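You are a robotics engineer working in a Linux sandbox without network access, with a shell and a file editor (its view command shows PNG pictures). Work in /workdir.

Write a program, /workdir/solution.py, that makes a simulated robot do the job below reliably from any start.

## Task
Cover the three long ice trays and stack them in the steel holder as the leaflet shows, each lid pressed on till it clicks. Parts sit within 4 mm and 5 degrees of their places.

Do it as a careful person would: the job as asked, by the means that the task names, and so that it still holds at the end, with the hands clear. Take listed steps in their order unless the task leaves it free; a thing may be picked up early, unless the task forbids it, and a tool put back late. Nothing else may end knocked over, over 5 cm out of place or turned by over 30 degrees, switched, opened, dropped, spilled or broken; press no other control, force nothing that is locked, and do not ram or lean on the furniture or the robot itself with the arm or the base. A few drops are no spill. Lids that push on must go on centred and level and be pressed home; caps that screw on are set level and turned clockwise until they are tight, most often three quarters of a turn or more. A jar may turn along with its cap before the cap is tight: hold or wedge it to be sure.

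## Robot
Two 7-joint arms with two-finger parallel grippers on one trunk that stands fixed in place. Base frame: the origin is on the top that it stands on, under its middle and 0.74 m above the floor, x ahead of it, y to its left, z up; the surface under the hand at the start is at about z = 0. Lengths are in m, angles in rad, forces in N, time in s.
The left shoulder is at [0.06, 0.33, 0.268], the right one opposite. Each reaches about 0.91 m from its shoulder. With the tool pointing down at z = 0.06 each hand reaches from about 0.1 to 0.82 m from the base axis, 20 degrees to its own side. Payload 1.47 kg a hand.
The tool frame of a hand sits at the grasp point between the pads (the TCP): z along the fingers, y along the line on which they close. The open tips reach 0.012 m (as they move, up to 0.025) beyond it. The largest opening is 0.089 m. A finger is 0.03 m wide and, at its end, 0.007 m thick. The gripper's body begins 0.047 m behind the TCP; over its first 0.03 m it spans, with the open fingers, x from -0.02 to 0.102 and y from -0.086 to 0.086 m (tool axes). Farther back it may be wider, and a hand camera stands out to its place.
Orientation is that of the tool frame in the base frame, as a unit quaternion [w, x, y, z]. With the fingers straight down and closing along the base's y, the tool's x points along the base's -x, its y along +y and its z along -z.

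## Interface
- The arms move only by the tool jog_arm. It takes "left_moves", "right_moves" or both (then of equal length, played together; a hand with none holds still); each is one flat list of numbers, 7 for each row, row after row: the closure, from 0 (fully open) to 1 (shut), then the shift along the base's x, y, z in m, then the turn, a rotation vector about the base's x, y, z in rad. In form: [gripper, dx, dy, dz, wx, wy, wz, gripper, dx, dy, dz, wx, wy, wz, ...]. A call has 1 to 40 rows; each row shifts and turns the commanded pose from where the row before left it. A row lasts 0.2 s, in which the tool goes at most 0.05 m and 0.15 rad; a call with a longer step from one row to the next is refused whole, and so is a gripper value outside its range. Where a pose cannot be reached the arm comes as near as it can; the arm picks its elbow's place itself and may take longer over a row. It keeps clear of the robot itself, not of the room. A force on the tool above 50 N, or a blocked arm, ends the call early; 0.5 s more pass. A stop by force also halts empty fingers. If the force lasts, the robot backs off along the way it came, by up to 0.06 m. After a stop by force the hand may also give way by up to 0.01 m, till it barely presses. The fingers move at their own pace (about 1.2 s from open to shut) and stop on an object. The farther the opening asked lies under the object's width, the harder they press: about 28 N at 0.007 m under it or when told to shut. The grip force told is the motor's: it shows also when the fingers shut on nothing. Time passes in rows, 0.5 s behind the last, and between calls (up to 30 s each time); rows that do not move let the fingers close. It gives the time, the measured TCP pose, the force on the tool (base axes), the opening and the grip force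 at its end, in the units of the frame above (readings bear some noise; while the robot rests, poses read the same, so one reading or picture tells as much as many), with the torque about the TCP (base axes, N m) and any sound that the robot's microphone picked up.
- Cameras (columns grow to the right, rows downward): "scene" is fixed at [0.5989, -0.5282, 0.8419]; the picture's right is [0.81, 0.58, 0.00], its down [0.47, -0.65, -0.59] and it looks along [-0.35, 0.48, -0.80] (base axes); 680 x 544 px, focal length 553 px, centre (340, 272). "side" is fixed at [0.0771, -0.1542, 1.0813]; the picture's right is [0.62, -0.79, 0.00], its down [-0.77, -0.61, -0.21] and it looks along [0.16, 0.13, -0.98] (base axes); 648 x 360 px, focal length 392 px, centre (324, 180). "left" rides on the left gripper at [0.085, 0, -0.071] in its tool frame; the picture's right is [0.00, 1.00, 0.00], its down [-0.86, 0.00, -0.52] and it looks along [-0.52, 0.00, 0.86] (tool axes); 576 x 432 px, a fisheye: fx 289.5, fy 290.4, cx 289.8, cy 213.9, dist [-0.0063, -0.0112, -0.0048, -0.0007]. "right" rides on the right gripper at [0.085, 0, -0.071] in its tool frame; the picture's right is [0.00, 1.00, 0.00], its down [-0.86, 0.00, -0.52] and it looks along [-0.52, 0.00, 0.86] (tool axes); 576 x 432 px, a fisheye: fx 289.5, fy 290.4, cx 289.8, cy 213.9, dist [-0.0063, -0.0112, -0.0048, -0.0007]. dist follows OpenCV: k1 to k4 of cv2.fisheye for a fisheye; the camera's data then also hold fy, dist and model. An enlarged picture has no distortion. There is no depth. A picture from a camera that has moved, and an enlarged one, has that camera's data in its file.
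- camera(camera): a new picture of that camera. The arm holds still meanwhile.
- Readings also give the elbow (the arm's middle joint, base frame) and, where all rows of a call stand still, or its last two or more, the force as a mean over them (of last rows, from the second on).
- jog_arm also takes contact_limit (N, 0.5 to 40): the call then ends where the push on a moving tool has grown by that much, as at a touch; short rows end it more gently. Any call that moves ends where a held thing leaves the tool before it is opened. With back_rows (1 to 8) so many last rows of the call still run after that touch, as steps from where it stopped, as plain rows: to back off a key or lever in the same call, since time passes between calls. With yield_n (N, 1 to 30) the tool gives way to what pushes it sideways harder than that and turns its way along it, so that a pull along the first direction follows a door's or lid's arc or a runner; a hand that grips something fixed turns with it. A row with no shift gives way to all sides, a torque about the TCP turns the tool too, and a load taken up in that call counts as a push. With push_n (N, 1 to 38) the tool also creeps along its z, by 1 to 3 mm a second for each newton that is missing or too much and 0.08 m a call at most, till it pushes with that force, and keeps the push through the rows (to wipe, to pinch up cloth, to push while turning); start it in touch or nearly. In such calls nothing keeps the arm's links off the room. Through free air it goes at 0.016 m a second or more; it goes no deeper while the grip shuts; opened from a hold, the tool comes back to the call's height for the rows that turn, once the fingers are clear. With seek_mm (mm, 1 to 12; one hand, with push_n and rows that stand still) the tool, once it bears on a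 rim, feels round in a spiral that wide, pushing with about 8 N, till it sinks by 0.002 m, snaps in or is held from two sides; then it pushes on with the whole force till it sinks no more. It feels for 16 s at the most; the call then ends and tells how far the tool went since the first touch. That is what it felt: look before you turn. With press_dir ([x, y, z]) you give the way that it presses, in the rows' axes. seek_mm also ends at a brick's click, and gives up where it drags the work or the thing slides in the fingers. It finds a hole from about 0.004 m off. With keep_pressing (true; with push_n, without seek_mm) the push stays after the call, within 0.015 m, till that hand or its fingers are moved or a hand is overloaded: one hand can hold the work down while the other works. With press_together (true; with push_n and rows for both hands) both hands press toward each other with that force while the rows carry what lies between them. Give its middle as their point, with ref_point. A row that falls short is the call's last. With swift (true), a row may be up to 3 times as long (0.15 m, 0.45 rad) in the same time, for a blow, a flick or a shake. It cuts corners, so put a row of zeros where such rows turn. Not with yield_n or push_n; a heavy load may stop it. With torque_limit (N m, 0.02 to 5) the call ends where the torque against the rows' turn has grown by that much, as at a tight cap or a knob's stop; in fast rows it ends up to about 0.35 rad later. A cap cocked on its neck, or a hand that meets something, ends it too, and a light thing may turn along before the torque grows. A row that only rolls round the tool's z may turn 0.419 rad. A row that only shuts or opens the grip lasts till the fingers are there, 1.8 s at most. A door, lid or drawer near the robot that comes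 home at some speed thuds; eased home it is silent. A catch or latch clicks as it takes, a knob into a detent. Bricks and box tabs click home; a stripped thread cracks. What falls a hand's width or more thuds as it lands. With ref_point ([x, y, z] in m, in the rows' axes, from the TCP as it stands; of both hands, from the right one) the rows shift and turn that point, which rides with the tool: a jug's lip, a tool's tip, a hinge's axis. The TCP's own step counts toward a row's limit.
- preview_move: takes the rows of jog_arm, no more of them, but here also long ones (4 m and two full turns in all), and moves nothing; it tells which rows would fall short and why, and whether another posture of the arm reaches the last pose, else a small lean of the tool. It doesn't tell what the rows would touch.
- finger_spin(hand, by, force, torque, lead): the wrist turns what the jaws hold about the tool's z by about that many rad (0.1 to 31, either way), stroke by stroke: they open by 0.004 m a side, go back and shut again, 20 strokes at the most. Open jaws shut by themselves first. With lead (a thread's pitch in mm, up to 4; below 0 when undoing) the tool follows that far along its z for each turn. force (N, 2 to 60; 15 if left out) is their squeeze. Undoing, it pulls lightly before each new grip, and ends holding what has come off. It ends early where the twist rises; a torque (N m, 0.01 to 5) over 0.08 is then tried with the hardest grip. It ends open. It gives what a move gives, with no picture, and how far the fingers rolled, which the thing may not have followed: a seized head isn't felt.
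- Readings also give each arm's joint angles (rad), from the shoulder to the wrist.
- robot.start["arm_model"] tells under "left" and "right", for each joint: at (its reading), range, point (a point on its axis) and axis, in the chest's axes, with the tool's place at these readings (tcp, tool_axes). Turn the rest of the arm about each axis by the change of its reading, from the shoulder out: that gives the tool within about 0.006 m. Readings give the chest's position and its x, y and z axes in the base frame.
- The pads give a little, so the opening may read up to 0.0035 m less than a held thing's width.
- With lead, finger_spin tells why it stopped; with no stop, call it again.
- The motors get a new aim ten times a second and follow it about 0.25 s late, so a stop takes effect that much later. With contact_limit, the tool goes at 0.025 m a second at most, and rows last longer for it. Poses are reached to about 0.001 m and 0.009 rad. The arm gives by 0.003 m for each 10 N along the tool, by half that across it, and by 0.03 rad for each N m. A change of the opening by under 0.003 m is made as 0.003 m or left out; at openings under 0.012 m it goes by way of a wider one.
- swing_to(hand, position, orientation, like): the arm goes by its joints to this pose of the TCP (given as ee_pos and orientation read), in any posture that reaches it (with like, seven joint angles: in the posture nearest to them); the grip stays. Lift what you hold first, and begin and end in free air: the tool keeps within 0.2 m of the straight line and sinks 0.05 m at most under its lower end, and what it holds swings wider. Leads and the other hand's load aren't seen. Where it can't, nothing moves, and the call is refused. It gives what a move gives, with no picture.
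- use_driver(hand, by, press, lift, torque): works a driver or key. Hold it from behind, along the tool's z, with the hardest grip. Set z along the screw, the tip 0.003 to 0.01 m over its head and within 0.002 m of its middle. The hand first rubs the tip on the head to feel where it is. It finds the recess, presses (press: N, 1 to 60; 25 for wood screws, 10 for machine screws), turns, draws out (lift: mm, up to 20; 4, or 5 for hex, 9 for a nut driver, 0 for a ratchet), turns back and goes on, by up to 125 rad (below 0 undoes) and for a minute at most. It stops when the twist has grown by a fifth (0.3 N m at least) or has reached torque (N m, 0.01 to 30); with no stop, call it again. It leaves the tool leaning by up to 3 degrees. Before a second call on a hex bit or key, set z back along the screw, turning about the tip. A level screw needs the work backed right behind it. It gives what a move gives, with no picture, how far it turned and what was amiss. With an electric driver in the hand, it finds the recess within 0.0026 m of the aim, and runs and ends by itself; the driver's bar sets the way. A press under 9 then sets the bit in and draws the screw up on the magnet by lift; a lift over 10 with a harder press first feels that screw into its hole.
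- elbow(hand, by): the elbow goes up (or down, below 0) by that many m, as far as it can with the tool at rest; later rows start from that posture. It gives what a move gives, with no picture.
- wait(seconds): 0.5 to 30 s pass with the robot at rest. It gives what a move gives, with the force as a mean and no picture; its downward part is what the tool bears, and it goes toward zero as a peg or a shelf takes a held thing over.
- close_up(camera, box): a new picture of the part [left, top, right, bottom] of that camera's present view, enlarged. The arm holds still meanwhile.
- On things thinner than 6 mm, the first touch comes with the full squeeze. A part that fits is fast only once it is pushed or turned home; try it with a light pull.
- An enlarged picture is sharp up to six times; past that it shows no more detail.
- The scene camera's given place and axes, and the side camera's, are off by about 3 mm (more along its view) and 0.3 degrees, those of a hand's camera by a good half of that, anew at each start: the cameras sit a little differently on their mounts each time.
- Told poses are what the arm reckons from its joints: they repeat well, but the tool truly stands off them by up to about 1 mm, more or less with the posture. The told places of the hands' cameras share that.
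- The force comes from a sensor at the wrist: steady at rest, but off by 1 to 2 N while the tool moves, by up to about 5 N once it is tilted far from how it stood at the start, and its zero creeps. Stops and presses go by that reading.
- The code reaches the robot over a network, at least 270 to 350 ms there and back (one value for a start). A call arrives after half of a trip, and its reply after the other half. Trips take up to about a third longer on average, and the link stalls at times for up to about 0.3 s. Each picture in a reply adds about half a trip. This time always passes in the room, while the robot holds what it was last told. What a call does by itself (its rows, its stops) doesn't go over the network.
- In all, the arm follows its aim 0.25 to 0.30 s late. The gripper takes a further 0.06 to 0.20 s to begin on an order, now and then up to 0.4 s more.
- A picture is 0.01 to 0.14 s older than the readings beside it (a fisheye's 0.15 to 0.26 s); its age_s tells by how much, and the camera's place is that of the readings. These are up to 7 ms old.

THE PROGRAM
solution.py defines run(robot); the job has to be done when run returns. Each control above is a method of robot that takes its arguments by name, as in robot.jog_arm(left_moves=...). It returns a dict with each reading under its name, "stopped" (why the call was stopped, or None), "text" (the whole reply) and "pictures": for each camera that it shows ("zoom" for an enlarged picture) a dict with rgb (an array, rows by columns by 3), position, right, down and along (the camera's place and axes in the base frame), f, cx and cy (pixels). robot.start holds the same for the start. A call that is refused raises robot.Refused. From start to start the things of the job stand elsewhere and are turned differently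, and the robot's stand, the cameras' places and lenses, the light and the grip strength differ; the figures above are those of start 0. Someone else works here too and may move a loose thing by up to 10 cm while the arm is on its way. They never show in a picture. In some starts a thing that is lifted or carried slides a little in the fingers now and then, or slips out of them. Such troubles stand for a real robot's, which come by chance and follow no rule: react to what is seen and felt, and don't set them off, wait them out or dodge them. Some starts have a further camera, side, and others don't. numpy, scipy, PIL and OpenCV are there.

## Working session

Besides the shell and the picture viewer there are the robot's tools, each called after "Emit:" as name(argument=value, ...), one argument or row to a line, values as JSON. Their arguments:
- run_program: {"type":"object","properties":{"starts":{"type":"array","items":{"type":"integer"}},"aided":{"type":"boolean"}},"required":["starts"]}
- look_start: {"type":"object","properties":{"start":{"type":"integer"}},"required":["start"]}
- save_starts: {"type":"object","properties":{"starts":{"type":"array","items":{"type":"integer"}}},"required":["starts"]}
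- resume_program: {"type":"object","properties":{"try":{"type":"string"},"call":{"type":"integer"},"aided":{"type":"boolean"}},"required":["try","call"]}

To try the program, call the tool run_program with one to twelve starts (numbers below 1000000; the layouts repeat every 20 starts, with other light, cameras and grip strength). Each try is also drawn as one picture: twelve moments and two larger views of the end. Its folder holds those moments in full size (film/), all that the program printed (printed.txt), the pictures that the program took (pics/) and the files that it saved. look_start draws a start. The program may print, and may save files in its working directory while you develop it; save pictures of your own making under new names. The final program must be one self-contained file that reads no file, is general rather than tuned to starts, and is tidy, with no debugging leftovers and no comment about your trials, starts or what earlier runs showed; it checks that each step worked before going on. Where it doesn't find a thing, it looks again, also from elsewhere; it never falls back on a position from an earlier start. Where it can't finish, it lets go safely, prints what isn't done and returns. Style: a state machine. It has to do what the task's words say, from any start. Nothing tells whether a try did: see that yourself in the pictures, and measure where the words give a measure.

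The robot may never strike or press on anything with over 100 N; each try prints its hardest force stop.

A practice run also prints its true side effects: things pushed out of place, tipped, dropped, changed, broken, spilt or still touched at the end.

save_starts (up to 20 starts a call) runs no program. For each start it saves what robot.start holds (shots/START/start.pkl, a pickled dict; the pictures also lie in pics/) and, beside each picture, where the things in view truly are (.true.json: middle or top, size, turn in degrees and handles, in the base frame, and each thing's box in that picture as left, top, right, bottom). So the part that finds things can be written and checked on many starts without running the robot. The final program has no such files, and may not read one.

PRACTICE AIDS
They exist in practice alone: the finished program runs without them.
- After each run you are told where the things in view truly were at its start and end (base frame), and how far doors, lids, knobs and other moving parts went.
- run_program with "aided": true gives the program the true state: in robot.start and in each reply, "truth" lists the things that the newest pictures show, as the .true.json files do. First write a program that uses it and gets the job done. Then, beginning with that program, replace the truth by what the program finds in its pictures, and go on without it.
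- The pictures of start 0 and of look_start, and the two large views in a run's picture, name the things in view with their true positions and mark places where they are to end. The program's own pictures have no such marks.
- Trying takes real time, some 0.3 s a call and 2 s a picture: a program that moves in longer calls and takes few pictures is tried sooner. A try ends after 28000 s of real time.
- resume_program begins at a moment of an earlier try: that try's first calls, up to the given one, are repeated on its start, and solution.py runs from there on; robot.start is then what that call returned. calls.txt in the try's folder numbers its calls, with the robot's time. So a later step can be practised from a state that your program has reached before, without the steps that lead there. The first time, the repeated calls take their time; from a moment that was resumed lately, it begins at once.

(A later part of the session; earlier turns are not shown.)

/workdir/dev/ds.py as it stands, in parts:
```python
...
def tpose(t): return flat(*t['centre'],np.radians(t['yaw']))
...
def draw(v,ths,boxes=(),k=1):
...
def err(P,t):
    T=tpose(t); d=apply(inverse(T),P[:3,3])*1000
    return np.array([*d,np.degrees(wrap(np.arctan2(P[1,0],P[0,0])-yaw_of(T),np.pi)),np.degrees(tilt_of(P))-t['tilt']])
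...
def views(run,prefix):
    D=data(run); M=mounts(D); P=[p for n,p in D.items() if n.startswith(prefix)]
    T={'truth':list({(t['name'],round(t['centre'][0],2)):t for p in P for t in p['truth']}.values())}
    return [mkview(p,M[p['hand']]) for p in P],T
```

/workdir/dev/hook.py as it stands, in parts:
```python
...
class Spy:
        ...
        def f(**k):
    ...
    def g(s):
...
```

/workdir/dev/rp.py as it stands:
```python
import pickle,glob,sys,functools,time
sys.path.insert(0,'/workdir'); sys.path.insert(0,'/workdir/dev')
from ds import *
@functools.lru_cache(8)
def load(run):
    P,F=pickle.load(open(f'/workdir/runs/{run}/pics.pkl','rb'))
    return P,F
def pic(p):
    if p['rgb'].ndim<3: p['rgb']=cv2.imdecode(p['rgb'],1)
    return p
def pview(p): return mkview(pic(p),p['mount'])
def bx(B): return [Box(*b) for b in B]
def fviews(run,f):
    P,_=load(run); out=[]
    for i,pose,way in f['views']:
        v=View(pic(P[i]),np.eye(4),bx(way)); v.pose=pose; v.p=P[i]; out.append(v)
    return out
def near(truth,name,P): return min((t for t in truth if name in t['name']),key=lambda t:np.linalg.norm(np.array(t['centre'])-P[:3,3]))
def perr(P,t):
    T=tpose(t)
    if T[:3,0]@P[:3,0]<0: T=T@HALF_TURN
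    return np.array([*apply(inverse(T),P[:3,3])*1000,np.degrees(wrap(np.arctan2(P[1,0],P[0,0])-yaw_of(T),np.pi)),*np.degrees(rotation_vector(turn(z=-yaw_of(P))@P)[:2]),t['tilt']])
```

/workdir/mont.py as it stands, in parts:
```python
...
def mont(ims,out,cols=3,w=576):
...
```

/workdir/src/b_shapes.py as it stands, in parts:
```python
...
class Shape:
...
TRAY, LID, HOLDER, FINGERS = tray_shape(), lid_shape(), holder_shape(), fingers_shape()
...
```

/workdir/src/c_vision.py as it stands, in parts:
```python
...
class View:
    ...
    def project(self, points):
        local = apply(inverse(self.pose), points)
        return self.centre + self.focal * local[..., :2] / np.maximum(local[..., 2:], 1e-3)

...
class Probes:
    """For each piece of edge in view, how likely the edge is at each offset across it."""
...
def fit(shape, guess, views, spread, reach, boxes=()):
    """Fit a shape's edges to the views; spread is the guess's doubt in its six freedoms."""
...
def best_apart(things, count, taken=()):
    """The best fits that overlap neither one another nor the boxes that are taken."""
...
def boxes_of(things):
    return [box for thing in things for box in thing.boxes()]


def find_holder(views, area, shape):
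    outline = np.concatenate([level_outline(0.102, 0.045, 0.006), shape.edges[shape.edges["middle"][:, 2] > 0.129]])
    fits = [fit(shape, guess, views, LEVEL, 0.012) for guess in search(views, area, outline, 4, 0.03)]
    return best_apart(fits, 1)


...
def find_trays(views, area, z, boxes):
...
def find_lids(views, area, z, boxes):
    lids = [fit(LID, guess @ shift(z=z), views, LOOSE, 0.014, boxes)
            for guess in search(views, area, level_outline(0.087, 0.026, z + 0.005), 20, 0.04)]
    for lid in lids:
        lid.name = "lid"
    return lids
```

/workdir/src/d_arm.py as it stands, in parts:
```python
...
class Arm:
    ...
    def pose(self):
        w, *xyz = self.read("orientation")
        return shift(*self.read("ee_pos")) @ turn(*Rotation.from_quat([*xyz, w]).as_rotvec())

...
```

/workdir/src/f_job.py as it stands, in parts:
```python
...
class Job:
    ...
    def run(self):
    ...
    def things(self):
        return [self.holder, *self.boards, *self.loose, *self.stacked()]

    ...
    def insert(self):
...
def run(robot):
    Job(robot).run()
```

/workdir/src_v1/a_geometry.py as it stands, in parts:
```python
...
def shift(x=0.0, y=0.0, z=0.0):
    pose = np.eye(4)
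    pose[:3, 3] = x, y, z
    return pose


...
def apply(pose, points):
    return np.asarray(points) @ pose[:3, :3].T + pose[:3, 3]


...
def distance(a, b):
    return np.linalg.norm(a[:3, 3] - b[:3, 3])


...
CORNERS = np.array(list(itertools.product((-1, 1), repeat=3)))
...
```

```bash
cd /workdir && nproc && free -g | head -2 && cat > dev/sv.py <<'E'
import sys; sys.path.insert(0,'/workdir/dev')
from rp import *
from multiprocessing import Pool
cv2.setNumThreads(1)
def nr(ts,P): return min(ts,key=lambda t:distance(tpose(t),P))
def show(F,ts): return ['%.2f/%d'%(f.score,np.linalg.norm(err(f.pose,nr(ts,f.pose))[:2])) for f in F]
def survey_views(run,k=0):
    if run[:3] in('009','010'): return views(run,'survey')
    P,F=load(run); S=[p for p in P if p['state']=='survey' and p['survey']==k]
    return [pview(p) for p in S],{'truth':list({(t['name'],tuple(t['centre'])):t for p in S for t in p['truth']}.values())}
def one(run):
    V,T=survey_views(run); t0=time.time()
    A=((0.04,-0.64),(0.64,0.64))
    H=find_holder(V,A,HOLDER); hb=boxes_of(H)
    TR=best_apart(find_trays(V,A,0.026,hb),4,hb)
    L=best_apart(find_lids(V,A,0.018,hb+boxes_of(TR[:3])),5,hb+boxes_of(TR[:3]))
    return ' '.join([run,*show(H,things(T,'holder')),'T',*show(TR,things(T,'ice tray')),'L',*show(L,things(T,'milky')),'z',*['%.1f'%err(f.pose,nr(things(T,'milky'),f.pose))[2] for f in L[:3]],'tilt',*['%.1f'%err(f.pose,nr(things(T,'milky'),f.pose))[4] for f in L[:3]],str(round(time.time()-t0))])
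if __name__=='__main__':
    runs=[d.split('/')[-1] for a in sys.argv[1:] for d in sorted(glob.glob(f'/workdir/runs/{a}*'))]
    with Pool(3) as p:
        for r in p.imap(one,runs): print(r)
E
OMP_NUM_THREADS=1 OPENBLAS_NUM_THREADS=1 python3 dev/sv.py 010 016
```

```text
2
               total        used        free      shared  buff/cache   available
Mem:               3           0           3           0           0           3
010_start30 0.66/0 T 0.72/1 0.66/1 0.64/1 L 0.88/1 0.84/1 0.81/1 0.34/98 0.20/213 z -1.8 -0.9 -1.3 tilt -0.8 0.5 0.3 21
010_start31 0.68/0 T 0.77/1 0.63/1 0.62/1 L 0.92/0 0.85/0 0.83/0 z -0.9 -0.9 -0.5 tilt -0.5 1.6 -1.1 20
010_start32 0.62/0 T 0.82/1 0.67/1 0.58/0 L 0.93/1 0.90/0 0.78/0 0.40/172 0.26/112 z 0.1 0.3 1.1 tilt -0.3 0.2 -0.7 19
010_start33 0.66/0 T 0.78/0 0.65/0 0.61/0 L 0.85/0 0.83/0 0.75/0 0.50/128 0.26/258 z -1.0 -0.0 -0.2 tilt -0.5 0.4 0.7 20
010_start34 0.73/1 T 0.72/0 0.70/0 0.64/0 L 0.90/0 0.89/1 0.89/1 0.33/94 z -0.6 0.0 1.1 tilt -1.5 1.8 -0.4 21
010_start35 0.60/0 T 0.79/0 0.63/0 0.60/0 L 0.89/1 0.72/0 0.68/0 0.44/95 0.31/287 z -0.7 -0.6 -0.8 tilt -1.2 0.4 1.4 20
010_start36 0.68/2 T 0.69/0 0.66/0 0.61/0 L 0.88/1 0.87/1 0.80/1 0.39/28 0.37/78 z 0.2 0.9 1.8 tilt 1.7 0.9 1.0 21
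010_start37 0.67/0 T 0.83/0 0.68/1 0.59/0 L 0.89/0 0.81/0 0.74/1 0.48/95 0.40/95 z -0.7 -0.6 -0.2 tilt 0.9 0.6 0.7 20
016_start20 0.67/2 T 0.70/2 0.58/0 0.54/0 L 0.91/0 0.87/0 0.72/0 0.47/97 z -0.4 -0.2 0.0 tilt 1.6 1.1 -0.8 22
016_start21 0.69/0 T 0.71/0 0.67/0 0.60/1 L 0.67/1 0.66/0 0.61/0 z 0.3 -0.8 -0.1 tilt -1.2 1.0 0.8 21
016_start22 0.69/0 T 0.72/0 0.54/1 0.51/0 L 0.71/0 0.56/1 0.56/1 0.32/53 z -1.6 -1.8 -0.3 tilt -1.4 0.2 -0.6 23
016_start23 0.71/0 T 0.72/0 0.63/0 0.59/0 L 0.72/2 0.70/0 0.66/2 z 1.7 -0.1 0.6 tilt -0.8 1.5 -1.0 23
016_start24 0.60/0 T 0.68/2 0.60/2 0.57/2 L 0.86/0 0.85/0 0.85/0 z -0.8 -0.6 -0.4 tilt 0.8 1.9 -1.3 18
016_start25 0.57/0 T 0.85/0 0.78/1 0.72/0 L 0.83/0 0.72/0 0.62/0 0.46/96 z -0.6 -0.5 -0.8 tilt -0.8 0.5 1.1 15
```

Emit:
run_program(
  starts=[20,21,22,23,24,25],
  aided=true,
)

```text
start 20: the program ran to its end; ended at 602 s after 345 calls; force stops 0; side effects: none; picture: runs/017_start20/film.png
truly, at the start (base frame, m): steel freezer holder middle [0.349, 0.049, 0.065], turned 84.0 degrees; long black ice tray middle [0.333, 0.313, 0.028], turned -94.0 degrees; long red ice tray middle [0.415, 0.307, 0.028], turned -94.0 degrees; long teal ice tray middle [0.25, 0.318, 0.028], turned -94.0 degrees; long milky lid middle [0.224, -0.212, 0.015], turned 92.0 degrees; long milky lid middle [0.353, -0.271, 0.022], turned -79.0 degrees; long milky lid middle [0.435, -0.256, 0.022], turned -79.0 degrees; ice tray leaflet middle [0.62, 0.007, 0.133], turned -89.0 degrees; blue lid board middle [0.353, -0.271, 0.008], turned -79.0 degrees; blue tray board middle [0.333, 0.313, 0.006], turned -94.0 degrees
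truly, at the end (base frame, m): steel freezer holder middle [0.349, 0.049, 0.065], turned 84.0 degrees; long black ice tray middle [0.35, 0.049, 0.028], turned -96.0 degrees; long red ice tray middle [0.349, 0.05, 0.071], turned -96.0 degrees; long teal ice tray middle [0.35, 0.05, 0.113], turned -96.0 degrees; long milky lid middle [0.35, 0.05, 0.132], turned 84.0 degrees; long milky lid middle [0.35, 0.049, 0.047], turned -96.0 degrees; long milky lid middle [0.349, 0.05, 0.089], turned -96.0 degrees; blue tray board middle [0.333, 0.313, 0.006], turned -94.0 degrees; blue lid board middle [0.353, -0.271, 0.008], turned -79.0 degrees

start 21: the program ran to its end; ended at 615 s after 347 calls; force stops 0; side effects: none; picture: runs/017_start21/film.png
truly, at the start (base frame, m): steel freezer holder middle [0.323, 0.096, 0.065], turned -95.0 degrees; long black ice tray middle [0.264, 0.381, 0.028], turned -97.0 degrees; long red ice tray middle [0.346, 0.371, 0.028], turned -97.0 degrees; long teal ice tray middle [0.181, 0.39, 0.028], turned -97.0 degrees; long milky lid middle [0.175, -0.121, 0.014], turned 54.0 degrees; long milky lid middle [0.294, -0.21, 0.022], turned -98.0 degrees; long milky lid middle [0.376, -0.221, 0.022], turned -98.0 degrees; ice tray leaflet middle [0.565, 0.105, 0.133], turned -89.0 degrees; blue lid board middle [0.294, -0.21, 0.008], turned -98.0 degrees; blue tray board middle [0.264, 0.381, 0.006], turned -97.0 degrees
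truly, at the end (base frame, m): steel freezer holder middle [0.379, 0.091, 0.065], turned -95.0 degrees; long black ice tray middle [0.38, 0.092, 0.028], turned -95.0 degrees; long red ice tray middle [0.38, 0.092, 0.071], turned 85.0 degrees; long teal ice tray middle [0.38, 0.091, 0.113], turned -95.0 degrees; long milky lid middle [0.38, 0.091, 0.132], turned 85.0 degrees; long milky lid middle [0.38, 0.092, 0.047], turned -95.0 degrees; long milky lid middle [0.38, 0.092, 0.089], turned -95.0 degrees; blue tray board middle [0.264, 0.381, 0.006], turned -97.0 degrees; blue lid board middle [0.296, -0.211, 0.008], turned -98.0 degrees

start 22: the program ran to its end; ended at 428 s after 267 calls; force stops 0; side effects: stack lid1 is still touched; stack lid3 is still touched; picture: runs/017_start22/film.png
truly, at the start (base frame, m): steel freezer holder middle [0.377, -0.014, 0.065], turned 38.0 degrees; long black ice tray middle [0.364, 0.247, 0.028], turned -95.0 degrees; long red ice tray middle [0.447, 0.24, 0.028], turned -95.0 degrees; long teal ice tray middle [0.282, 0.255, 0.028], turned -95.0 degrees; long milky lid middle [0.231, -0.253, 0.02], turned -60.0 degrees; long milky lid middle [0.347, -0.331, 0.02], turned 95.0 degrees; long milky lid middle [0.446, -0.221, 0.019], turned 104.0 degrees; blue tray board middle [0.364, 0.247, 0.006], turned -95.0 degrees; blue lid board middle [0.338, -0.294, 0.008], turned -88.0 degrees; ice tray leaflet middle [0.615, -0.02, 0.133], turned -90.0 degrees
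truly, at the end (base frame, m): steel freezer holder middle [0.377, -0.014, 0.065], turned 38.0 degrees; long black ice tray middle [0.377, -0.014, 0.028], turned -142.0 degrees; long red ice tray middle [0.447, 0.24, 0.028], turned -95.0 degrees; long teal ice tray middle [0.282, 0.255, 0.028], turned -95.0 degrees; long milky lid middle [0.375, -0.013, 0.074], turned -142.0 degrees; long milky lid middle [0.377, -0.014, 0.048], turned 38.0 degrees; long milky lid middle [0.376, -0.014, 0.061], turned 38.0 degrees; ice tray leaflet middle [0.615, -0.02, 0.133], turned -90.0 degrees; blue tray board middle [0.364, 0.247, 0.006], turned -95.0 degrees; blue lid board middle [0.338, -0.294, 0.008], turned -88.0 degrees

start 23: the program ran to its end; ended at 519 s after 284 calls; force stops 0; side effects: none; picture: runs/017_start23/film.png
truly, at the start (base frame, m): steel freezer holder middle [0.327, 0.034, 0.065], turned -41.0 degrees; long black ice tray middle [0.307, 0.314, 0.028], turned -103.0 degrees; long red ice tray middle [0.388, 0.295, 0.028], turned -103.0 degrees; long teal ice tray middle [0.227, 0.333, 0.028], turned -103.0 degrees; long milky lid middle [0.228, -0.231, 0.019], turned 117.0 degrees; long milky lid middle [0.357, -0.247, 0.022], turned -87.0 degrees; long milky lid middle [0.446, -0.179, 0.019], turned 87.0 degrees; blue lid board middle [0.357, -0.247, 0.008], turned -87.0 degrees; ice tray leaflet middle [0.609, 0.023, 0.133], turned -92.0 degrees; blue tray board middle [0.307, 0.314, 0.006], turned -103.0 degrees
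truly, at the end (base frame, m): steel freezer holder middle [0.327, 0.034, 0.065], turned -41.0 degrees; long black ice tray middle [0.328, 0.034, 0.028], turned -41.0 degrees; long red ice tray middle [0.328, 0.035, 0.071], turned -41.0 degrees; long teal ice tray middle [0.328, 0.036, 0.113], turned -41.0 degrees; long milky lid middle [0.328, 0.036, 0.132], turned -40.0 degrees; long milky lid middle [0.328, 0.034, 0.047], turned -41.0 degrees; long milky lid middle [0.328, 0.035, 0.089], turned 139.0 degrees; blue tray board middle [0.308, 0.314, 0.006], turned -103.0 degrees; blue lid board middle [0.352, -0.246, 0.008], turned -86.0 degrees

start 24: the program ran to its end; ended at 489 s after 263 calls; force stops 0; side effects: none; picture: runs/017_start24/film.png
truly, at the start (base frame, m): steel freezer holder middle [0.308, -0.026, 0.065], turned 168.0 degrees; long black ice tray middle [0.333, 0.236, 0.028], turned -101.0 degrees; long red ice tray middle [0.415, 0.221, 0.028], turned -101.0 degrees; long teal ice tray middle [0.252, 0.252, 0.028], turned -101.0 degrees; long milky lid middle [0.227, -0.259, 0.019], turned -111.0 degrees; long milky lid middle [0.34, -0.318, 0.022], turned -88.0 degrees; long milky lid middle [0.423, -0.314, 0.022], turned -88.0 degrees; blue lid board middle [0.34, -0.318, 0.008], turned -88.0 degrees; ice tray leaflet middle [0.614, -0.097, 0.133], turned -93.0 degrees; blue tray board middle [0.333, 0.236, 0.006], turned -101.0 degrees
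truly, at the end (base frame, m): steel freezer holder middle [0.308, -0.026, 0.065], turned 168.0 degrees; long black ice tray middle [0.309, -0.026, 0.028], turned -12.0 degrees; long red ice tray middle [0.308, -0.026, 0.071], turned -12.0 degrees; long teal ice tray middle [0.309, -0.026, 0.113], turned -12.0 degrees; long milky lid middle [0.309, -0.026, 0.132], turned 168.0 degrees; long milky lid middle [0.309, -0.026, 0.047], turned 168.0 degrees; long milky lid middle [0.308, -0.026, 0.089], turned 168.0 degrees; blue lid board middle [0.34, -0.318, 0.008], turned -88.0 degrees; blue tray board middle [0.333, 0.236, 0.006], turned -101.0 degrees

start 25: the program ran to its end; ended at 464 s after 261 calls; force stops 0; side effects: none; picture: runs/017_start25/film.png
truly, at the start (base frame, m): steel freezer holder middle [0.278, 0.051, 0.065], turned 111.0 degrees; long black ice tray middle [0.348, 0.339, 0.028], turned -76.0 degrees; long red ice tray middle [0.428, 0.359, 0.028], turned -76.0 degrees; long teal ice tray middle [0.267, 0.319, 0.028], turned -76.0 degrees; long milky lid middle [0.217, -0.254, 0.017], turned 26.0 degrees; long milky lid middle [0.351, -0.255, 0.022], turned -101.0 degrees; long milky lid middle [0.433, -0.271, 0.022], turned -101.0 degrees; blue lid board middle [0.351, -0.255, 0.008], turned -101.0 degrees; blue tray board middle [0.348, 0.339, 0.006], turned -76.0 degrees; ice tray leaflet middle [0.623, 0.03, 0.133], turned -90.0 degrees
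truly, at the end (base frame, m): steel freezer holder middle [0.278, 0.051, 0.065], turned 111.0 degrees; long black ice tray middle [0.279, 0.052, 0.028], turned -70.0 degrees; long red ice tray middle [0.279, 0.052, 0.071], turned -70.0 degrees; long teal ice tray middle [0.279, 0.051, 0.113], turned -69.0 degrees; long milky lid middle [0.279, 0.051, 0.132], turned 111.0 degrees; long milky lid middle [0.279, 0.052, 0.047], turned -70.0 degrees; long milky lid middle [0.279, 0.052, 0.089], turned -69.0 degrees; blue tray board middle [0.348, 0.339, 0.006], turned -76.0 degrees; blue lid board middle [0.351, -0.255, 0.008], turned -101.0 degrees
```

```bash
cd /workdir && cat > dev/sum.sh <<'E'
#!/bin/sh
for d in /workdir/runs/$1_start*; do echo "== $(basename $d) $(grep RESULT $d/printed.txt) $(grep FINAL $d/printed.txt)"; grep -n -E "^[a-z_]+: |Traceback|Error|passed its|set_aside|centre_tray|Not done|thud" $d/printed.txt | cut -c1-170 | head -${2:-8}; done
E
dev/sum.sh 017; sed -n 14,60p runs/017_start21/printed.txt | cut -c1-190; echo ======; sed -n 14,70p runs/017_start22/printed.txt | cut -c1-190
```

```text
== 017_start20 RESULT 6 setbacks 0 cpu 42 FINAL [(0.1, -1.0, 28, 0, 0), (0.1, -1.0, 47, 0, 0), (1.0, 0.1, 71, 0, 0), (1.0, 0.1, 89, 0, 0), (1.1, -0.9, 113, 0, 0), (1.1, -0.9, 132, 0, 0)]
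44:[161s call 101] set_aside 1
96:[372s call 226] centre_tray 2
== 017_start21 RESULT 6 setbacks 1 cpu 41 FINAL [(-1.1, 0.9, 28, 0, 0), (-1.1, 0.9, 47, 0, 0), (-1.1, 0.9, 71, 0, 0), (-1.1, 0.9, 89, 0, 0), (-0.1, 1.0, 113, 0, 0), (-0.1, 1.0, 132, 0, 0)]
17:sight_holder: the holder is not where it was
88:[347s call 203] centre_tray 2
136:[499s call 283] centre_tray 4
143:[518s call 294] centre_tray 4
== 017_start22 RESULT 1 setbacks 3 cpu 57 FINAL [(0.0, 0.0, 28, 0, 0), (211.5, 157.1, 28, 47, 0), (90.8, 270.5, 28, 47, 0), (0.0, 0.0, 48, 0, 0), (-0.8, 0.6, 61, 0, 0), (-1.0, 2.0, 74, 0, 0)]
45:insert: the part slipped out of the fingers
74:press_lid: the lid does not lie on its tray
98:insert: the lid did not go down into the holder
100:Not done: lid, red tray, lid, teal tray, lid
== 017_start23 RESULT 6 setbacks 0 cpu 25 FINAL [(0.8, 0.7, 28, 0, 0), (0.8, 0.7, 47, 0, 0), (0.1, 1.4, 71, 0, 0), (0.1, 1.4, 89, 0, 0), (-0.6, 2.2, 113, 0, 0), (-0.6, 2.2, 132, 1, 0)]
31:[127s call 83] centre_tray 0
80:[288s call 166] centre_tray 2
== 017_start24 RESULT 6 setbacks 0 cpu 24 FINAL [(-1.0, -0.2, 28, 0, 0), (-1.0, -0.2, 47, 0, 0), (-0.0, -0.0, 71, 0, 0), (-0.0, -0.0, 89, 0, 0), (-1.0, -0.2, 113, 0, 0), (-1.0, -0.2, 132, 0, 0)]
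== 017_start25 RESULT 6 setbacks 0 cpu 24 FINAL [(0.6, -1.3, 28, -1, 0), (0.6, -1.3, 47, -1, 0), (0.6, -1.3, 71, -1, 0), (0.6, -1.3, 89, 0, 0), (-0.4, -0.9, 113, 0, 0), (-0.4, -0.9, 132, 0, 0)]
     grasp left off [ -0.1   0.  -10. ] lean 0.20 open 0.069 True strain 0.22
[80s call 56] sight_holder 0
     fit measure_holder 0.13 moved [ 7.5  7.   0.  -0.   0.  -1.4] ERR [ 7.8 62.2  0.  -0.8  0.   0. ]
sight_holder: the holder is not where it was
[83s call 58] recover 0
[88s call 60] survey 0
       0.00 [379.   91.6   0. ] [0.6 0.1 0.  0.3 0.  0. ]
      red tray 0.76 [346.  372.2  27.7] [ 1.2  0.1 -0.3  0.3  0.   0. ]
      teal tray 0.65 [181.6 391.7  27.8] [ 1.7 -0.4 -0.2  0.4  0.   0. ]
      black tray 0.59 [263.6 382.   27.9] [ 0.9  0.6 -0.1  0.3  0.   0. ]
      lid 0.76 [ 375.5 -222.2   21.3] [-1.3  0.3 -0.7 -0.   0.9  0. ]
      lid 0.73 [ 293.4 -210.7   21.1] [-0.8  0.5 -0.9 -0.3  0.8  0. ]
      lid 0.69 [ 176.1 -119.9   14.4] [ 1.6 -0.3  0.4  0.5 14.8 16. ]
       0.80 [266.6 381.5   0.3] [ 0.8 -2.5 -5.7  0.4  0.   0. ]
       0.81 [ 296.6 -212.4   -0.3] [-2.  -2.9 -8.3  0.   0.   0. ]
      TRUTH [(' free', [0.379, 0.091, 0.065], -95.0, 0), ('black', [0.264, 0.381, 0.028], -97.0, 0), ('red i', [0.346, 0.371, 0.028], -97.0, 0), ('teal ', [0.181, 0.39, 0.028], -97.0, 0), ('
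[136s call 110] plan 0
     grasp left off [ -0.1   0.  -10. ] lean 0.20 open 0.069 True strain 0.22
[154s call 112] sight_holder 0
     fit measure_holder 0.85 moved [ 0.   0.5 -0.  -0.  -0.   0.1] ERR [ 0.6  0.5 -0.   0.4  0.   0. ]
[158s call 114] approach 0
     fit approach 0.86 moved [-0.9 -0.5 -0.1  0.  -0.  -0.1] ERR [-0.   0.1 -0.2  0.3  0.   0. ]
[167s call 117] pick 0
[180s call 123] carry 0
     fit carry 0.92 moved [ 0.1  0.7 -0.   0.   0.  -0.3] ERR [ 0.7  1.2 -0.   0.1  0.   0. ]
[184s call 126] insert 0
     fit measure_hold 0.89 moved [-0.4  0.3 -0.3 -0.2 -0.2  0. ] ERR [ 0.3  0.2 -0.8 -0.2  0.5  0. ]
[196s call 132] set_down 0
     jog {'contact_limit': 4} row 12 (left hand): the force on the tool changed b | heard None z 0.0417 [ 0.2  0.3 -0.1] F [-0.3 -0.9 -2. ] 0.046 26.2
     jog {'contact_limit': 4} row 3 (left hand): the force on the tool changed by | heard None z 0.0417 [ 0.1  0.2 -0.1] F [-0.6 -0.7 -1.8] 0.046 25.8
[206s call 138] check_tray 0
     fit measure_holder 0.85 moved [ 0.1  0.3 -0.1 -0.  -0.  -0. ] ERR [ 0.7  0.8 -0.1  0.4  0.   0. ]
     fit measure_tray 0.86 moved [ 0.3 -0.5 -0.3  0.1 -0.1  0. ] ERR [ 1.   0.3 -0.3  0.4  0.1  0. ]
[208s call 140] advance 1
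[212s call 141] plan 1
     grasp right off [14. -0. 11.] lean -0.00 open 0.074 True strain 0.00
[216s call 143] sight_holder 1
     fit measure_holder 0.77 moved [-1.2 -0.1 -0.  -0.  -0.  -0.1] ERR [-0.5  0.8 -0.   0.2  0.   0. ]
     fit measure_tray 0.77 moved [ 1.  -0.4 -0.1  0.   0.2  0.1] ERR [ 0.5  0.4 -0.1  0.3  0.2  0. ]
[221s call 145] approach 1
     fit approach 0.58 moved [ 0.3 -0.2 -0.  -0.   0.1  0.2] ERR [-0.5  0.3 -0.9 -0.2  0.8  0. ]
[229s call 148] pick 1
[239s call 152] carry 1
     fit carry 0.68 moved [-0.   3.2 -0.   0.  -0.   0.1] ERR [-0.5  4.  -0.   0.3  0.   0. ]
[245s call 155] insert 1
     fit measure_hold 0.84 moved [-0.6 -1.  -1.2  0.  -0.3 -0.1] ERR [-0.8  0.7 -0.7  0.2  0.4  0. ]
     jog {'contact_limit': 5} row 14 (right hand): the held thing left the tool;  | heard None z 0.1264 [ 0.1 -0.8 65.6] F [0. 0. 0.] 0.0389 2.5
======
[56s call 54] plan 0
     grasp left off [ -0.1   0.  -10. ] lean 0.20 open 0.069 True strain 0.00
[79s call 56] sight_holder 0
     fit measure_holder 0.85 moved [ 2.  -0.9 -0.1 -0.   0.  -0. ] ERR [ 1.5  0.5 -0.1  0.3  0.   0. ]
[83s call 58] approach 0
     fit approach 0.84 moved [-0.1 -0.   0.1 -0.  -0.  -0.1] ERR [ 1.   0.3 -0.6 -0.1  0.   0. ]
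[92s call 61] pick 0
[104s call 67] carry 0
     fit carry 0.82 moved [-0.7  0.1  0.   0.   0.  -0.1] ERR [0.8 0.6 0.  0.2 0.  0. ]
[108s call 70] insert 0
     fit measure_hold 0.96 moved [-0.6  0.4 -6.7 -0.3 -0.6 -0. ] ERR [ 0.8  0.8 -0.5  0.3  0.6  0. ]
[119s call 76] set_down 0
     jog {'contact_limit': 4} row 14 (left hand): the force on the tool changed b | heard None z 0.0482 [0.3 0.7 0.1] F [ 0.4  0.1 -2.7] 0.0464 25.6
     jog {'contact_limit': 4} row 3 (left hand): the force on the tool changed by | heard None z 0.0482 [0.1 0.2 0.1] F [ 0.2 -0.4 -2.4] 0.0464 25.8
[131s call 83] check_tray 0
     fit measure_holder 0.86 moved [-0.3  0.1 -0.  -0.  -0.  -0. ] ERR [ 1.2  0.5 -0.   0.3  0.   0. ]
     fit measure_tray 0.82 moved [-0.1 -0.1  0.1  0.  -0.2  0.1] ERR [1.1 0.4 0.1 0.3 0.2 0. ]
[134s call 85] advance 1
[138s call 86] plan 1
     grasp right off [14.  -0.   9.7] lean 0.10 open 0.074 True strain 0.00
[141s call 88] sight_holder 1
     fit measure_holder 0.80 moved [-1.5 -0.1 -0.1 -0.   0.   0.2] ERR [-0.3  0.4 -0.1  0.5  0.   0. ]
     fit measure_tray 0.82 moved [ 0.4  0.1 -0.1  0.   0.1  0.2] ERR [ 0.2  0.5 -0.1  0.7  0.2  0. ]
[146s call 90] approach 1
     fit approach 0.74 moved [-1.9  0.6 -0.1 -0.   0.   0.1] ERR [ 0.4  2.1 -1.1 -0.1  4.3  4. ]
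[155s call 93] pick 1
     jog {} row 3 (right hand): the held thing left the tool; t | heard None z 0.0753  F [-0.5  0.4 -0.2] 0.0389 1.6
[166s call 98] carry 1
     fit carry 0.68 moved [-0.4 -1.9 -0.  -0.  -0.   0.2] ERR [-0.6 -1.5 -0.   0.7  0.   0. ]
[171s call 101] insert 1
     fit measure_hold 0.83 moved [-1.8  1.6 -7.5 -0.1  0.   0.1] ERR [-2.   0.5 -1.   0.5  0.3  1. ]
insert: the part slipped out of the fingers
[182s call 107] recover 1
[190s call 110] survey 1
       0.00 [374.9 -13.3   0. ] [-1.2  1.8  0.  -0.4  0.   0. ]
      red tray 0.77 [446.6 240.8  27.1] [ 0.8  0.5 -0.9  0.1  0.   0. ]
      teal tray 0.68 [281.  255.2  26.1] [ 0.1  1.  -1.9 -0.2  0.   0. ]
      lid 0.76 [ 228.9 -254.    18.5] [ 0.2  2.3 -1.5  0.8  2.6  4. ]
      lid 0.61 [ 442.9 -221.1   19.9] [1.4 1.8 0.9 0.2 5.  6. ]
       0.76 [ 340.2 -293.9   -0.8] [-0.  -2.2 -8.8  0.2  0.   0. ]
       0.77 [366.8 248.3  -1. ] [ 1.6 -2.7 -7.   0.   0.   0. ]
      TRUTH [(' free', [0.377, -0.014, 0.065], 38.0, 0), ('black', [0.377, -0.014, 0.028], -142.0, 0), ('red i', [0.447, 0.24, 0.028], -95.0, 0), ('teal ', [0.282, 0.255, 0.028], -95.0, 0), 
[237s call 160] plan 1
     grasp right off [30. -0. 11.] lean -0.00 open 0.074 True strain 0.00
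[256s call 162] sight_holder 1
     fit measure_holder 0.83 moved [ 0.9 -1.1 -0.2 -0.   0.   0.8] ERR [-0.3  0.7 -0.2  0.5  0.   0. ]
     fit measure_tray 0.71 moved [ 0.3  0.1 -0.3 -0.   0.2  0.3] ERR [-0.   0.8 -0.3  0.8  0.2  0. ]
[260s call 164] approach 1
     fit approach 0.54 moved [-1.8 -1.1 -0.2  0.  -0.   0.9] ERR [-0.4  0.8  0.6  1.1  5.   6. ]
[270s call 167] pick 1
[279s call 171] carry 1
     fit carry 0.74 moved [ 0.1  0.7 -0.   0.  -0.   0.1] ERR [-0.2  1.3 -0.   0.6  0.   0. ]
[285s call 174] insert 1
     fit measure_hold 0.48 moved [ 0.1  1.1 -2.4 -0.  -2.4  0. ] ERR [ 1.   0.7 -1.9 -0.1  2.3  3. ]
[295s call 180] set_down 1
     jog {'contact_limit': 4} row 2 (right hand): the force on the tool changed b | heard None z 0.0800 [-0.  -0.7 16.9] F [ 0.2 -0.2  1.1] 0.0533 27.9
     jog {'contact_limit': 4} row 3 (right hand): the force on the tool changed b | heard None z 0.0794 [-0.7 -0.4 16.3] F [-0.4  0.6 -0.1] 0.0533 27.6
```

```bash
cd /workdir && sed -n 38,50p runs/017_start20/printed.txt | cut -c1-170; grep -h "fit carry" runs/017*/printed.txt | awk '{print $3}' | sort | tr '\n' ' '; echo;  grep -h "fit measure_hold " runs/017*/printed.txt | awk '{print $3}' | sort | tr '\n' ' '; echo; grep -h "fit approach" runs/017*/printed.txt | awk '{print $3}' | sort | tr '\n' ' '; echo; grep -h "fit measure_holder" runs/017*/printed.txt | awk '{print $3}' | sort | tr '\n' ' '; echo; grep -h -B1 -A9 "centre_tray" runs/017_start2[13]/printed.txt | grep -E "measure_tray|centre" | cut -c1-150; cat > /tmp/a.py <<'E'
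import sys; sys.path.insert(0,'/workdir/dev')
from rp import *
P,F=load('017_start22')
ims=[pic(p)['rgb'][...,::-1] for p in P if p['state']=='sight_holder'][1:4]
S=[p for p in P if p['state']=='survey' and p['survey']==1]; V=[pview(p) for p in S]
T=[t for p in S for t in p['truth'] if 'holder' in t['name']][0]; g=tpose(T)
n=[len(Probes(HOLDER,g@shift(z=-.065),[v],0.003).sides) for v in V]
for i in np.argsort(n)[::-1][:3]:
    v=V[i]; im=draw(v,[],k=2); u=v.project(apply(g,CORNERS*(.11,.05,.03)-(0,0,.03)))*2
    c=u.mean(0).astype(int); a=np.clip(c-300,0,552); ims.append(im[a[1]:a[1]+600,a[0]:a[0]+600])
mont(ims,'/tmp/m.png',3,576)
E
python3 /tmp/a.py
```

```text
     fit approach 0.77 moved [-0.5 -0.3 -0.2 -0.  -0.  -0. ] ERR [-0.5  0.1 -0.7 -0.4  1.   0. ]
[147s call 93] pick 1
[156s call 97] carry 1
     fit carry 0.66 moved [-0.  -3.4 -0.  -0.  -0.  -0.1] ERR [-0.7 -3.3 -0.  -0.1  0.   0. ]
[161s call 100] insert 1
     fit measure_hold 0.87 moved [-0.1  0.6 -0.4 -0.  -1.3  0. ] ERR [-0.2  0.  -1.3 -0.6  1.   1. ]
[161s call 101] set_aside 1
     jog {'contact_limit': 4} row 11 (right hand): the force on the tool changed  | heard None z 0.0326  F [ 0.2 -0.1  1.4] 0.0387 2.3
     jog {'contact_limit': 4} row 2 (right hand): the force on the tool changed b | heard None z 0.0327  F [ 0.  -0.4  1.3] 0.0387 1.8
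[178s call 107] recover 1
[185s call 110] survey 1
       0.00 [349.9  48.7   0. ] [-0.2 -0.9 -0.  -0.3  0.   0. ]
      red tray 0.75 [416.3 308.6  28.3] [ 1.7 -1.2  0.3  0.6  0.   0. ]
0.42 0.43 0.44 0.45 0.45 0.45 0.45 0.45 0.46 0.47 0.47 0.57 0.62 0.65 0.66 0.66 0.67 0.68 0.68 0.71 0.71 0.73 0.74 0.75 0.76 0.78 0.78 0.78 0.82 0.83 0.84 0.84 0.87 0.88 0.92 
0.44 0.44 0.44 0.48 0.50 0.61 0.83 0.83 0.84 0.85 0.86 0.86 0.86 0.86 0.86 0.86 0.87 0.87 0.87 0.87 0.88 0.89 0.89 0.89 0.90 0.91 0.92 0.93 0.94 0.94 0.95 0.96 0.97 0.97 0.98 
0.51 0.54 0.58 0.61 0.66 0.67 0.68 0.68 0.71 0.74 0.74 0.74 0.74 0.75 0.77 0.77 0.77 0.78 0.82 0.83 0.84 0.85 0.85 0.86 0.88 0.89 0.89 0.91 0.91 0.92 0.94 0.94 0.94 0.95 0.95 
0.13 0.49 0.52 0.53 0.55 0.56 0.57 0.57 0.58 0.59 0.61 0.61 0.64 0.65 0.65 0.70 0.71 0.71 0.72 0.72 0.73 0.74 0.74 0.75 0.75 0.75 0.76 0.76 0.77 0.77 0.77 0.78 0.78 0.79 0.79 0.79 0.80 0.80 0.80 0.81 0.81 0.81 0.82 0.82 0.83 0.83 0.83 0.83 0.84 0.84 0.84 0.84 0.84 0.84 0.85 0.85 0.85 0.86 
     fit measure_tray 0.78 moved [ 0.6 -1.1 -0.1  0.   0.   0.1] ERR [ 0.2  0.7 -0.6  0.5  0.1  0. ]
[347s call 203] centre_tray 2
     fit measure_tray 0.82 moved [ 0.7 -0.  -0.3  0.   0.  -0.2] ERR [ 0.5  0.6 -0.8  0.2  0.   0. ]
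     fit measure_tray 0.79 moved [ 1.9 -0.9 -0.6  0.  -0.2  0.1] ERR [ 0.5  0.7 -0.6  0.4  0.2  0. ]
[499s call 283] centre_tray 4
     fit measure_tray 0.79 moved [ 2.  -0.3 -0.6  0.  -0.3  0.4] ERR [ 0.7  0.3 -0.6 -0.4  0.3  0. ]
[518s call 294] centre_tray 4
     fit measure_tray 0.79 moved [ 1.2 -0.2 -0.5  0.  -0.3  0.4] ERR [ 0.1  0.3 -0.5 -0.4  0.3  0. ]
     fit measure_tray 0.84 moved [-1.4  0.8 -0.2 -0.  -0.   0.8] ERR [ 1.  -0.6 -0.2 -0.5  0.   0. ]
[127s call 83] centre_tray 0
     fit measure_tray 0.85 moved [-0.9  0.8 -0.3  0.   0.   0.3] ERR [ 1.   0.3 -0.3  0.   0.   0. ]
     fit measure_tray 0.87 moved [-1.4 -0.4 -0.4 -0.   0.1 -0.4] ERR [ 1.2 -0.7 -0.9  0.1  0.1  0. ]
[288s call 166] centre_tray 2
     fit measure_tray 0.85 moved [ 0.  -0.1 -0.2 -0.   0.1 -0.2] ERR [ 0.8 -0.4 -0.7  0.3  0.1  0. ]
```

View /tmp/m.png

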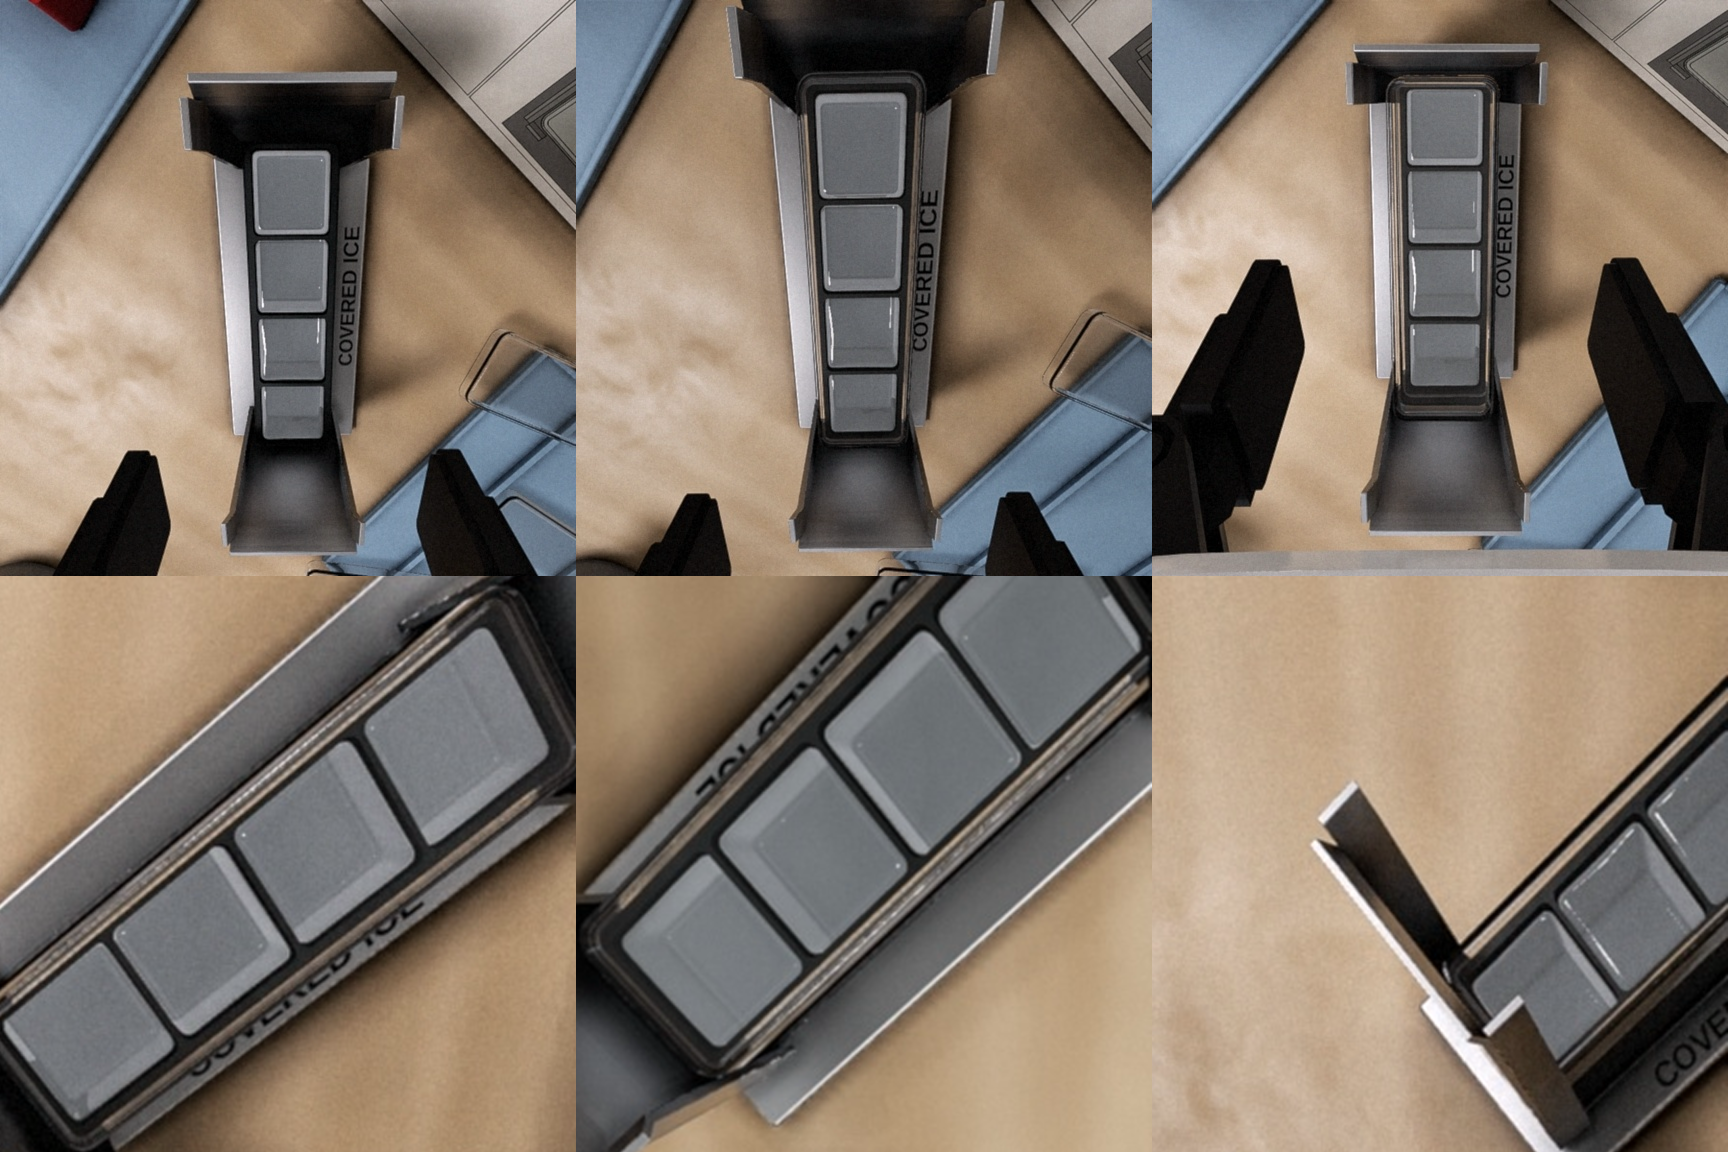

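```bash
cd /workdir && for s in 20 21 22 23 24 25; do echo "$s: $(grep -E 'fit measure_hold |left the tool' runs/017_start$s/printed.txt | sed -E 's/.*measure_hold ([0-9.]+) moved \[ *([-0-9.]+) +([-0-9.]+) +([-0-9.]+) +[-0-9.]+ +([-0-9.]+).*/(\1 x\2 z\4 p\5)/; s/.*left the tool.*/LEFT/' | tr '\n' ' ')"; done; cat > dev/fs.py <<'E'
import sys; sys.path.insert(0,'/workdir/dev')
from rp import *
rng=np.random.default_rng(0); R={}
LK={'milky':dark_line,'ice tray':dark_step,'holder':colour_step}
for run in [d.split('/')[-1] for a in sys.argv[1:] for d in sorted(glob.glob(f'/workdir/runs/{a}*'))]:
    for f in load(run)[1]:
        V=fviews(run,f); sh=Shape(f['edges'],bx(f['own']),LK[f['name']]); a=(V,f['spread'],f['reach'],bx(f['boxes']))
        r=fit(sh,f['guess'],*a); e=perr(r.pose@shift(z=.065*(f['name']=='holder')),near(f['truth'],f['name'],r.pose)); fs=[]
        for k in range(3):
            an=rng.uniform(0,6.28) if k else rng.choice([0,np.pi]); d=rng.uniform(.02,.1)
            fs.append(fit(sh,f['guess']@shift(d*np.cos(an),d*np.sin(an)),*a).score)
        if r.score>0.25: R.setdefault((f['who'],f['name']),[]).append([r.score,*fs,*e[:4]])
for k,a in sorted(R.items()):
    a=np.array(a); print(k,len(a),'true',np.percentile(a[:,0],[0,10,50]),'along',np.percentile(a[:,1],[50,90,100]),'any',np.percentile(a[:,2:4],[50,90,100]),'err mean',a[:,4:].mean(0),'sd',a[:,4:].std(0))
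E
python3 dev/fs.py 017
```

```text
20: (0.86 x0.5 z1.4 p-0.2) (0.87 x-0.1 z-0.4 p-1.3) (0.83 x1.2 z-1.9 p0.3) (0.87 x0.1 z-0.7 p-0.1) (0.44 x-0. z-1.9 p0.2) (0.87 x0.4 z1.5 p-0.1) (0.93 x-3.4 z-2.3 p0.5) 
21: (0.89 x-0.4 z-0.3 p-0.2) (0.84 x-0.6 z-1.2 p-0.3) LEFT LEFT (0.89 x0.2 z-0.5 p0.5) (0.44 x-0. z-2.6 p0.2) (0.91 x-0.1 z0.1 p-0.2) (0.88 x2.3 z-5. p-0.5) 
22: (0.96 x-0.6 z-6.7 p-0.6) LEFT (0.83 x-1.8 z-7.5 p0.) (0.48 x0.1 z-2.4 p-2.4) (0.95 x0.8 z-5.6 p2.4) 
23: (0.86 x-1. z-2.5 p-0.3) (0.86 x0.7 z-1.1 p-0.8) LEFT (0.87 x0.4 z-1. p0.1) (0.44 x1.4 z-10.7 p-0.1) (0.90 x-0.8 z-5.9 p-4.5) (0.61 x2.6 z-6.7 p4.1) 
24: (0.86 x-0.4 z-0.6 p-0.3) (0.85 x-0.7 z-0.8 p-0.9) (0.86 x-0.3 z-0.2 p-0.3) (0.98 x0.8 z-4.5 p-0.5) (0.86 x0.7 z0.2 p-0.2) (0.97 x-0.7 z-1.7 p1.7) 
25: (0.94 x0.2 z0.2 p0.3) (0.89 x0.6 z-2.2 p-0.9) LEFT (0.92 x0.3 z-5.6 p0.6) (0.50 x0. z-3. p-0.5) LEFT (0.94 x0. z1. p0.1) (0.97 x-1.5 z-10.9 p-1.3) 
('approach', 'ice tray') 16 true [0.81 0.83 0.89] along [0.52 0.64 0.65] any [0.21 0.56 0.65] err mean [ 0.14  0.41 -0.39  0.12] sd [0.82 0.41 0.41 0.33]
('approach', 'milky') 19 true [0.51 0.58 0.74] along [0.26 0.35 0.71] any [0.08 0.31 0.46] err mean [-0.02  0.46 -0.41 -0.  ] sd [1.07 0.6  0.64 0.45]
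('carry', 'holder') 35 true [0.41 0.44 0.67] along [0.16 0.26 0.43] any [0.15 0.31 0.47] err mean [-0.23  0.29 -0.01  0.15] sd [1.17 1.47 0.01 0.36]
('measure_hold', 'ice tray') 16 true [0.86 0.86 0.88] along [0.64 0.9  0.93] any [0.15 0.38 0.82] err mean [ 0.71 -0.04 -0.28  0.08] sd [0.91 0.51 0.51 0.39]
('measure_hold', 'milky') 19 true [0.44 0.44 0.85] along [0.77 0.87 0.9 ] any [0.04 0.3  0.46] err mean [ 0.14  0.19 -2.28  0.08] sd [1.84 0.63 1.63 0.58]
('measure_holder', 'holder') 57 true [0.48 0.57 0.76] along [0.35 0.41 0.5 ] any [0.19 0.38 0.54] err mean [ 0.29  0.09 -0.07  0.12] sd [0.95 0.51 0.05 0.35]
('measure_tray', 'ice tray') 41 true [0.71 0.78 0.83] along [0.54 0.77 0.8 ] any [0.16 0.52 0.83] err mean [ 0.15  0.21 -0.3   0.13] sd [0.91 0.45 0.39 0.39]
```

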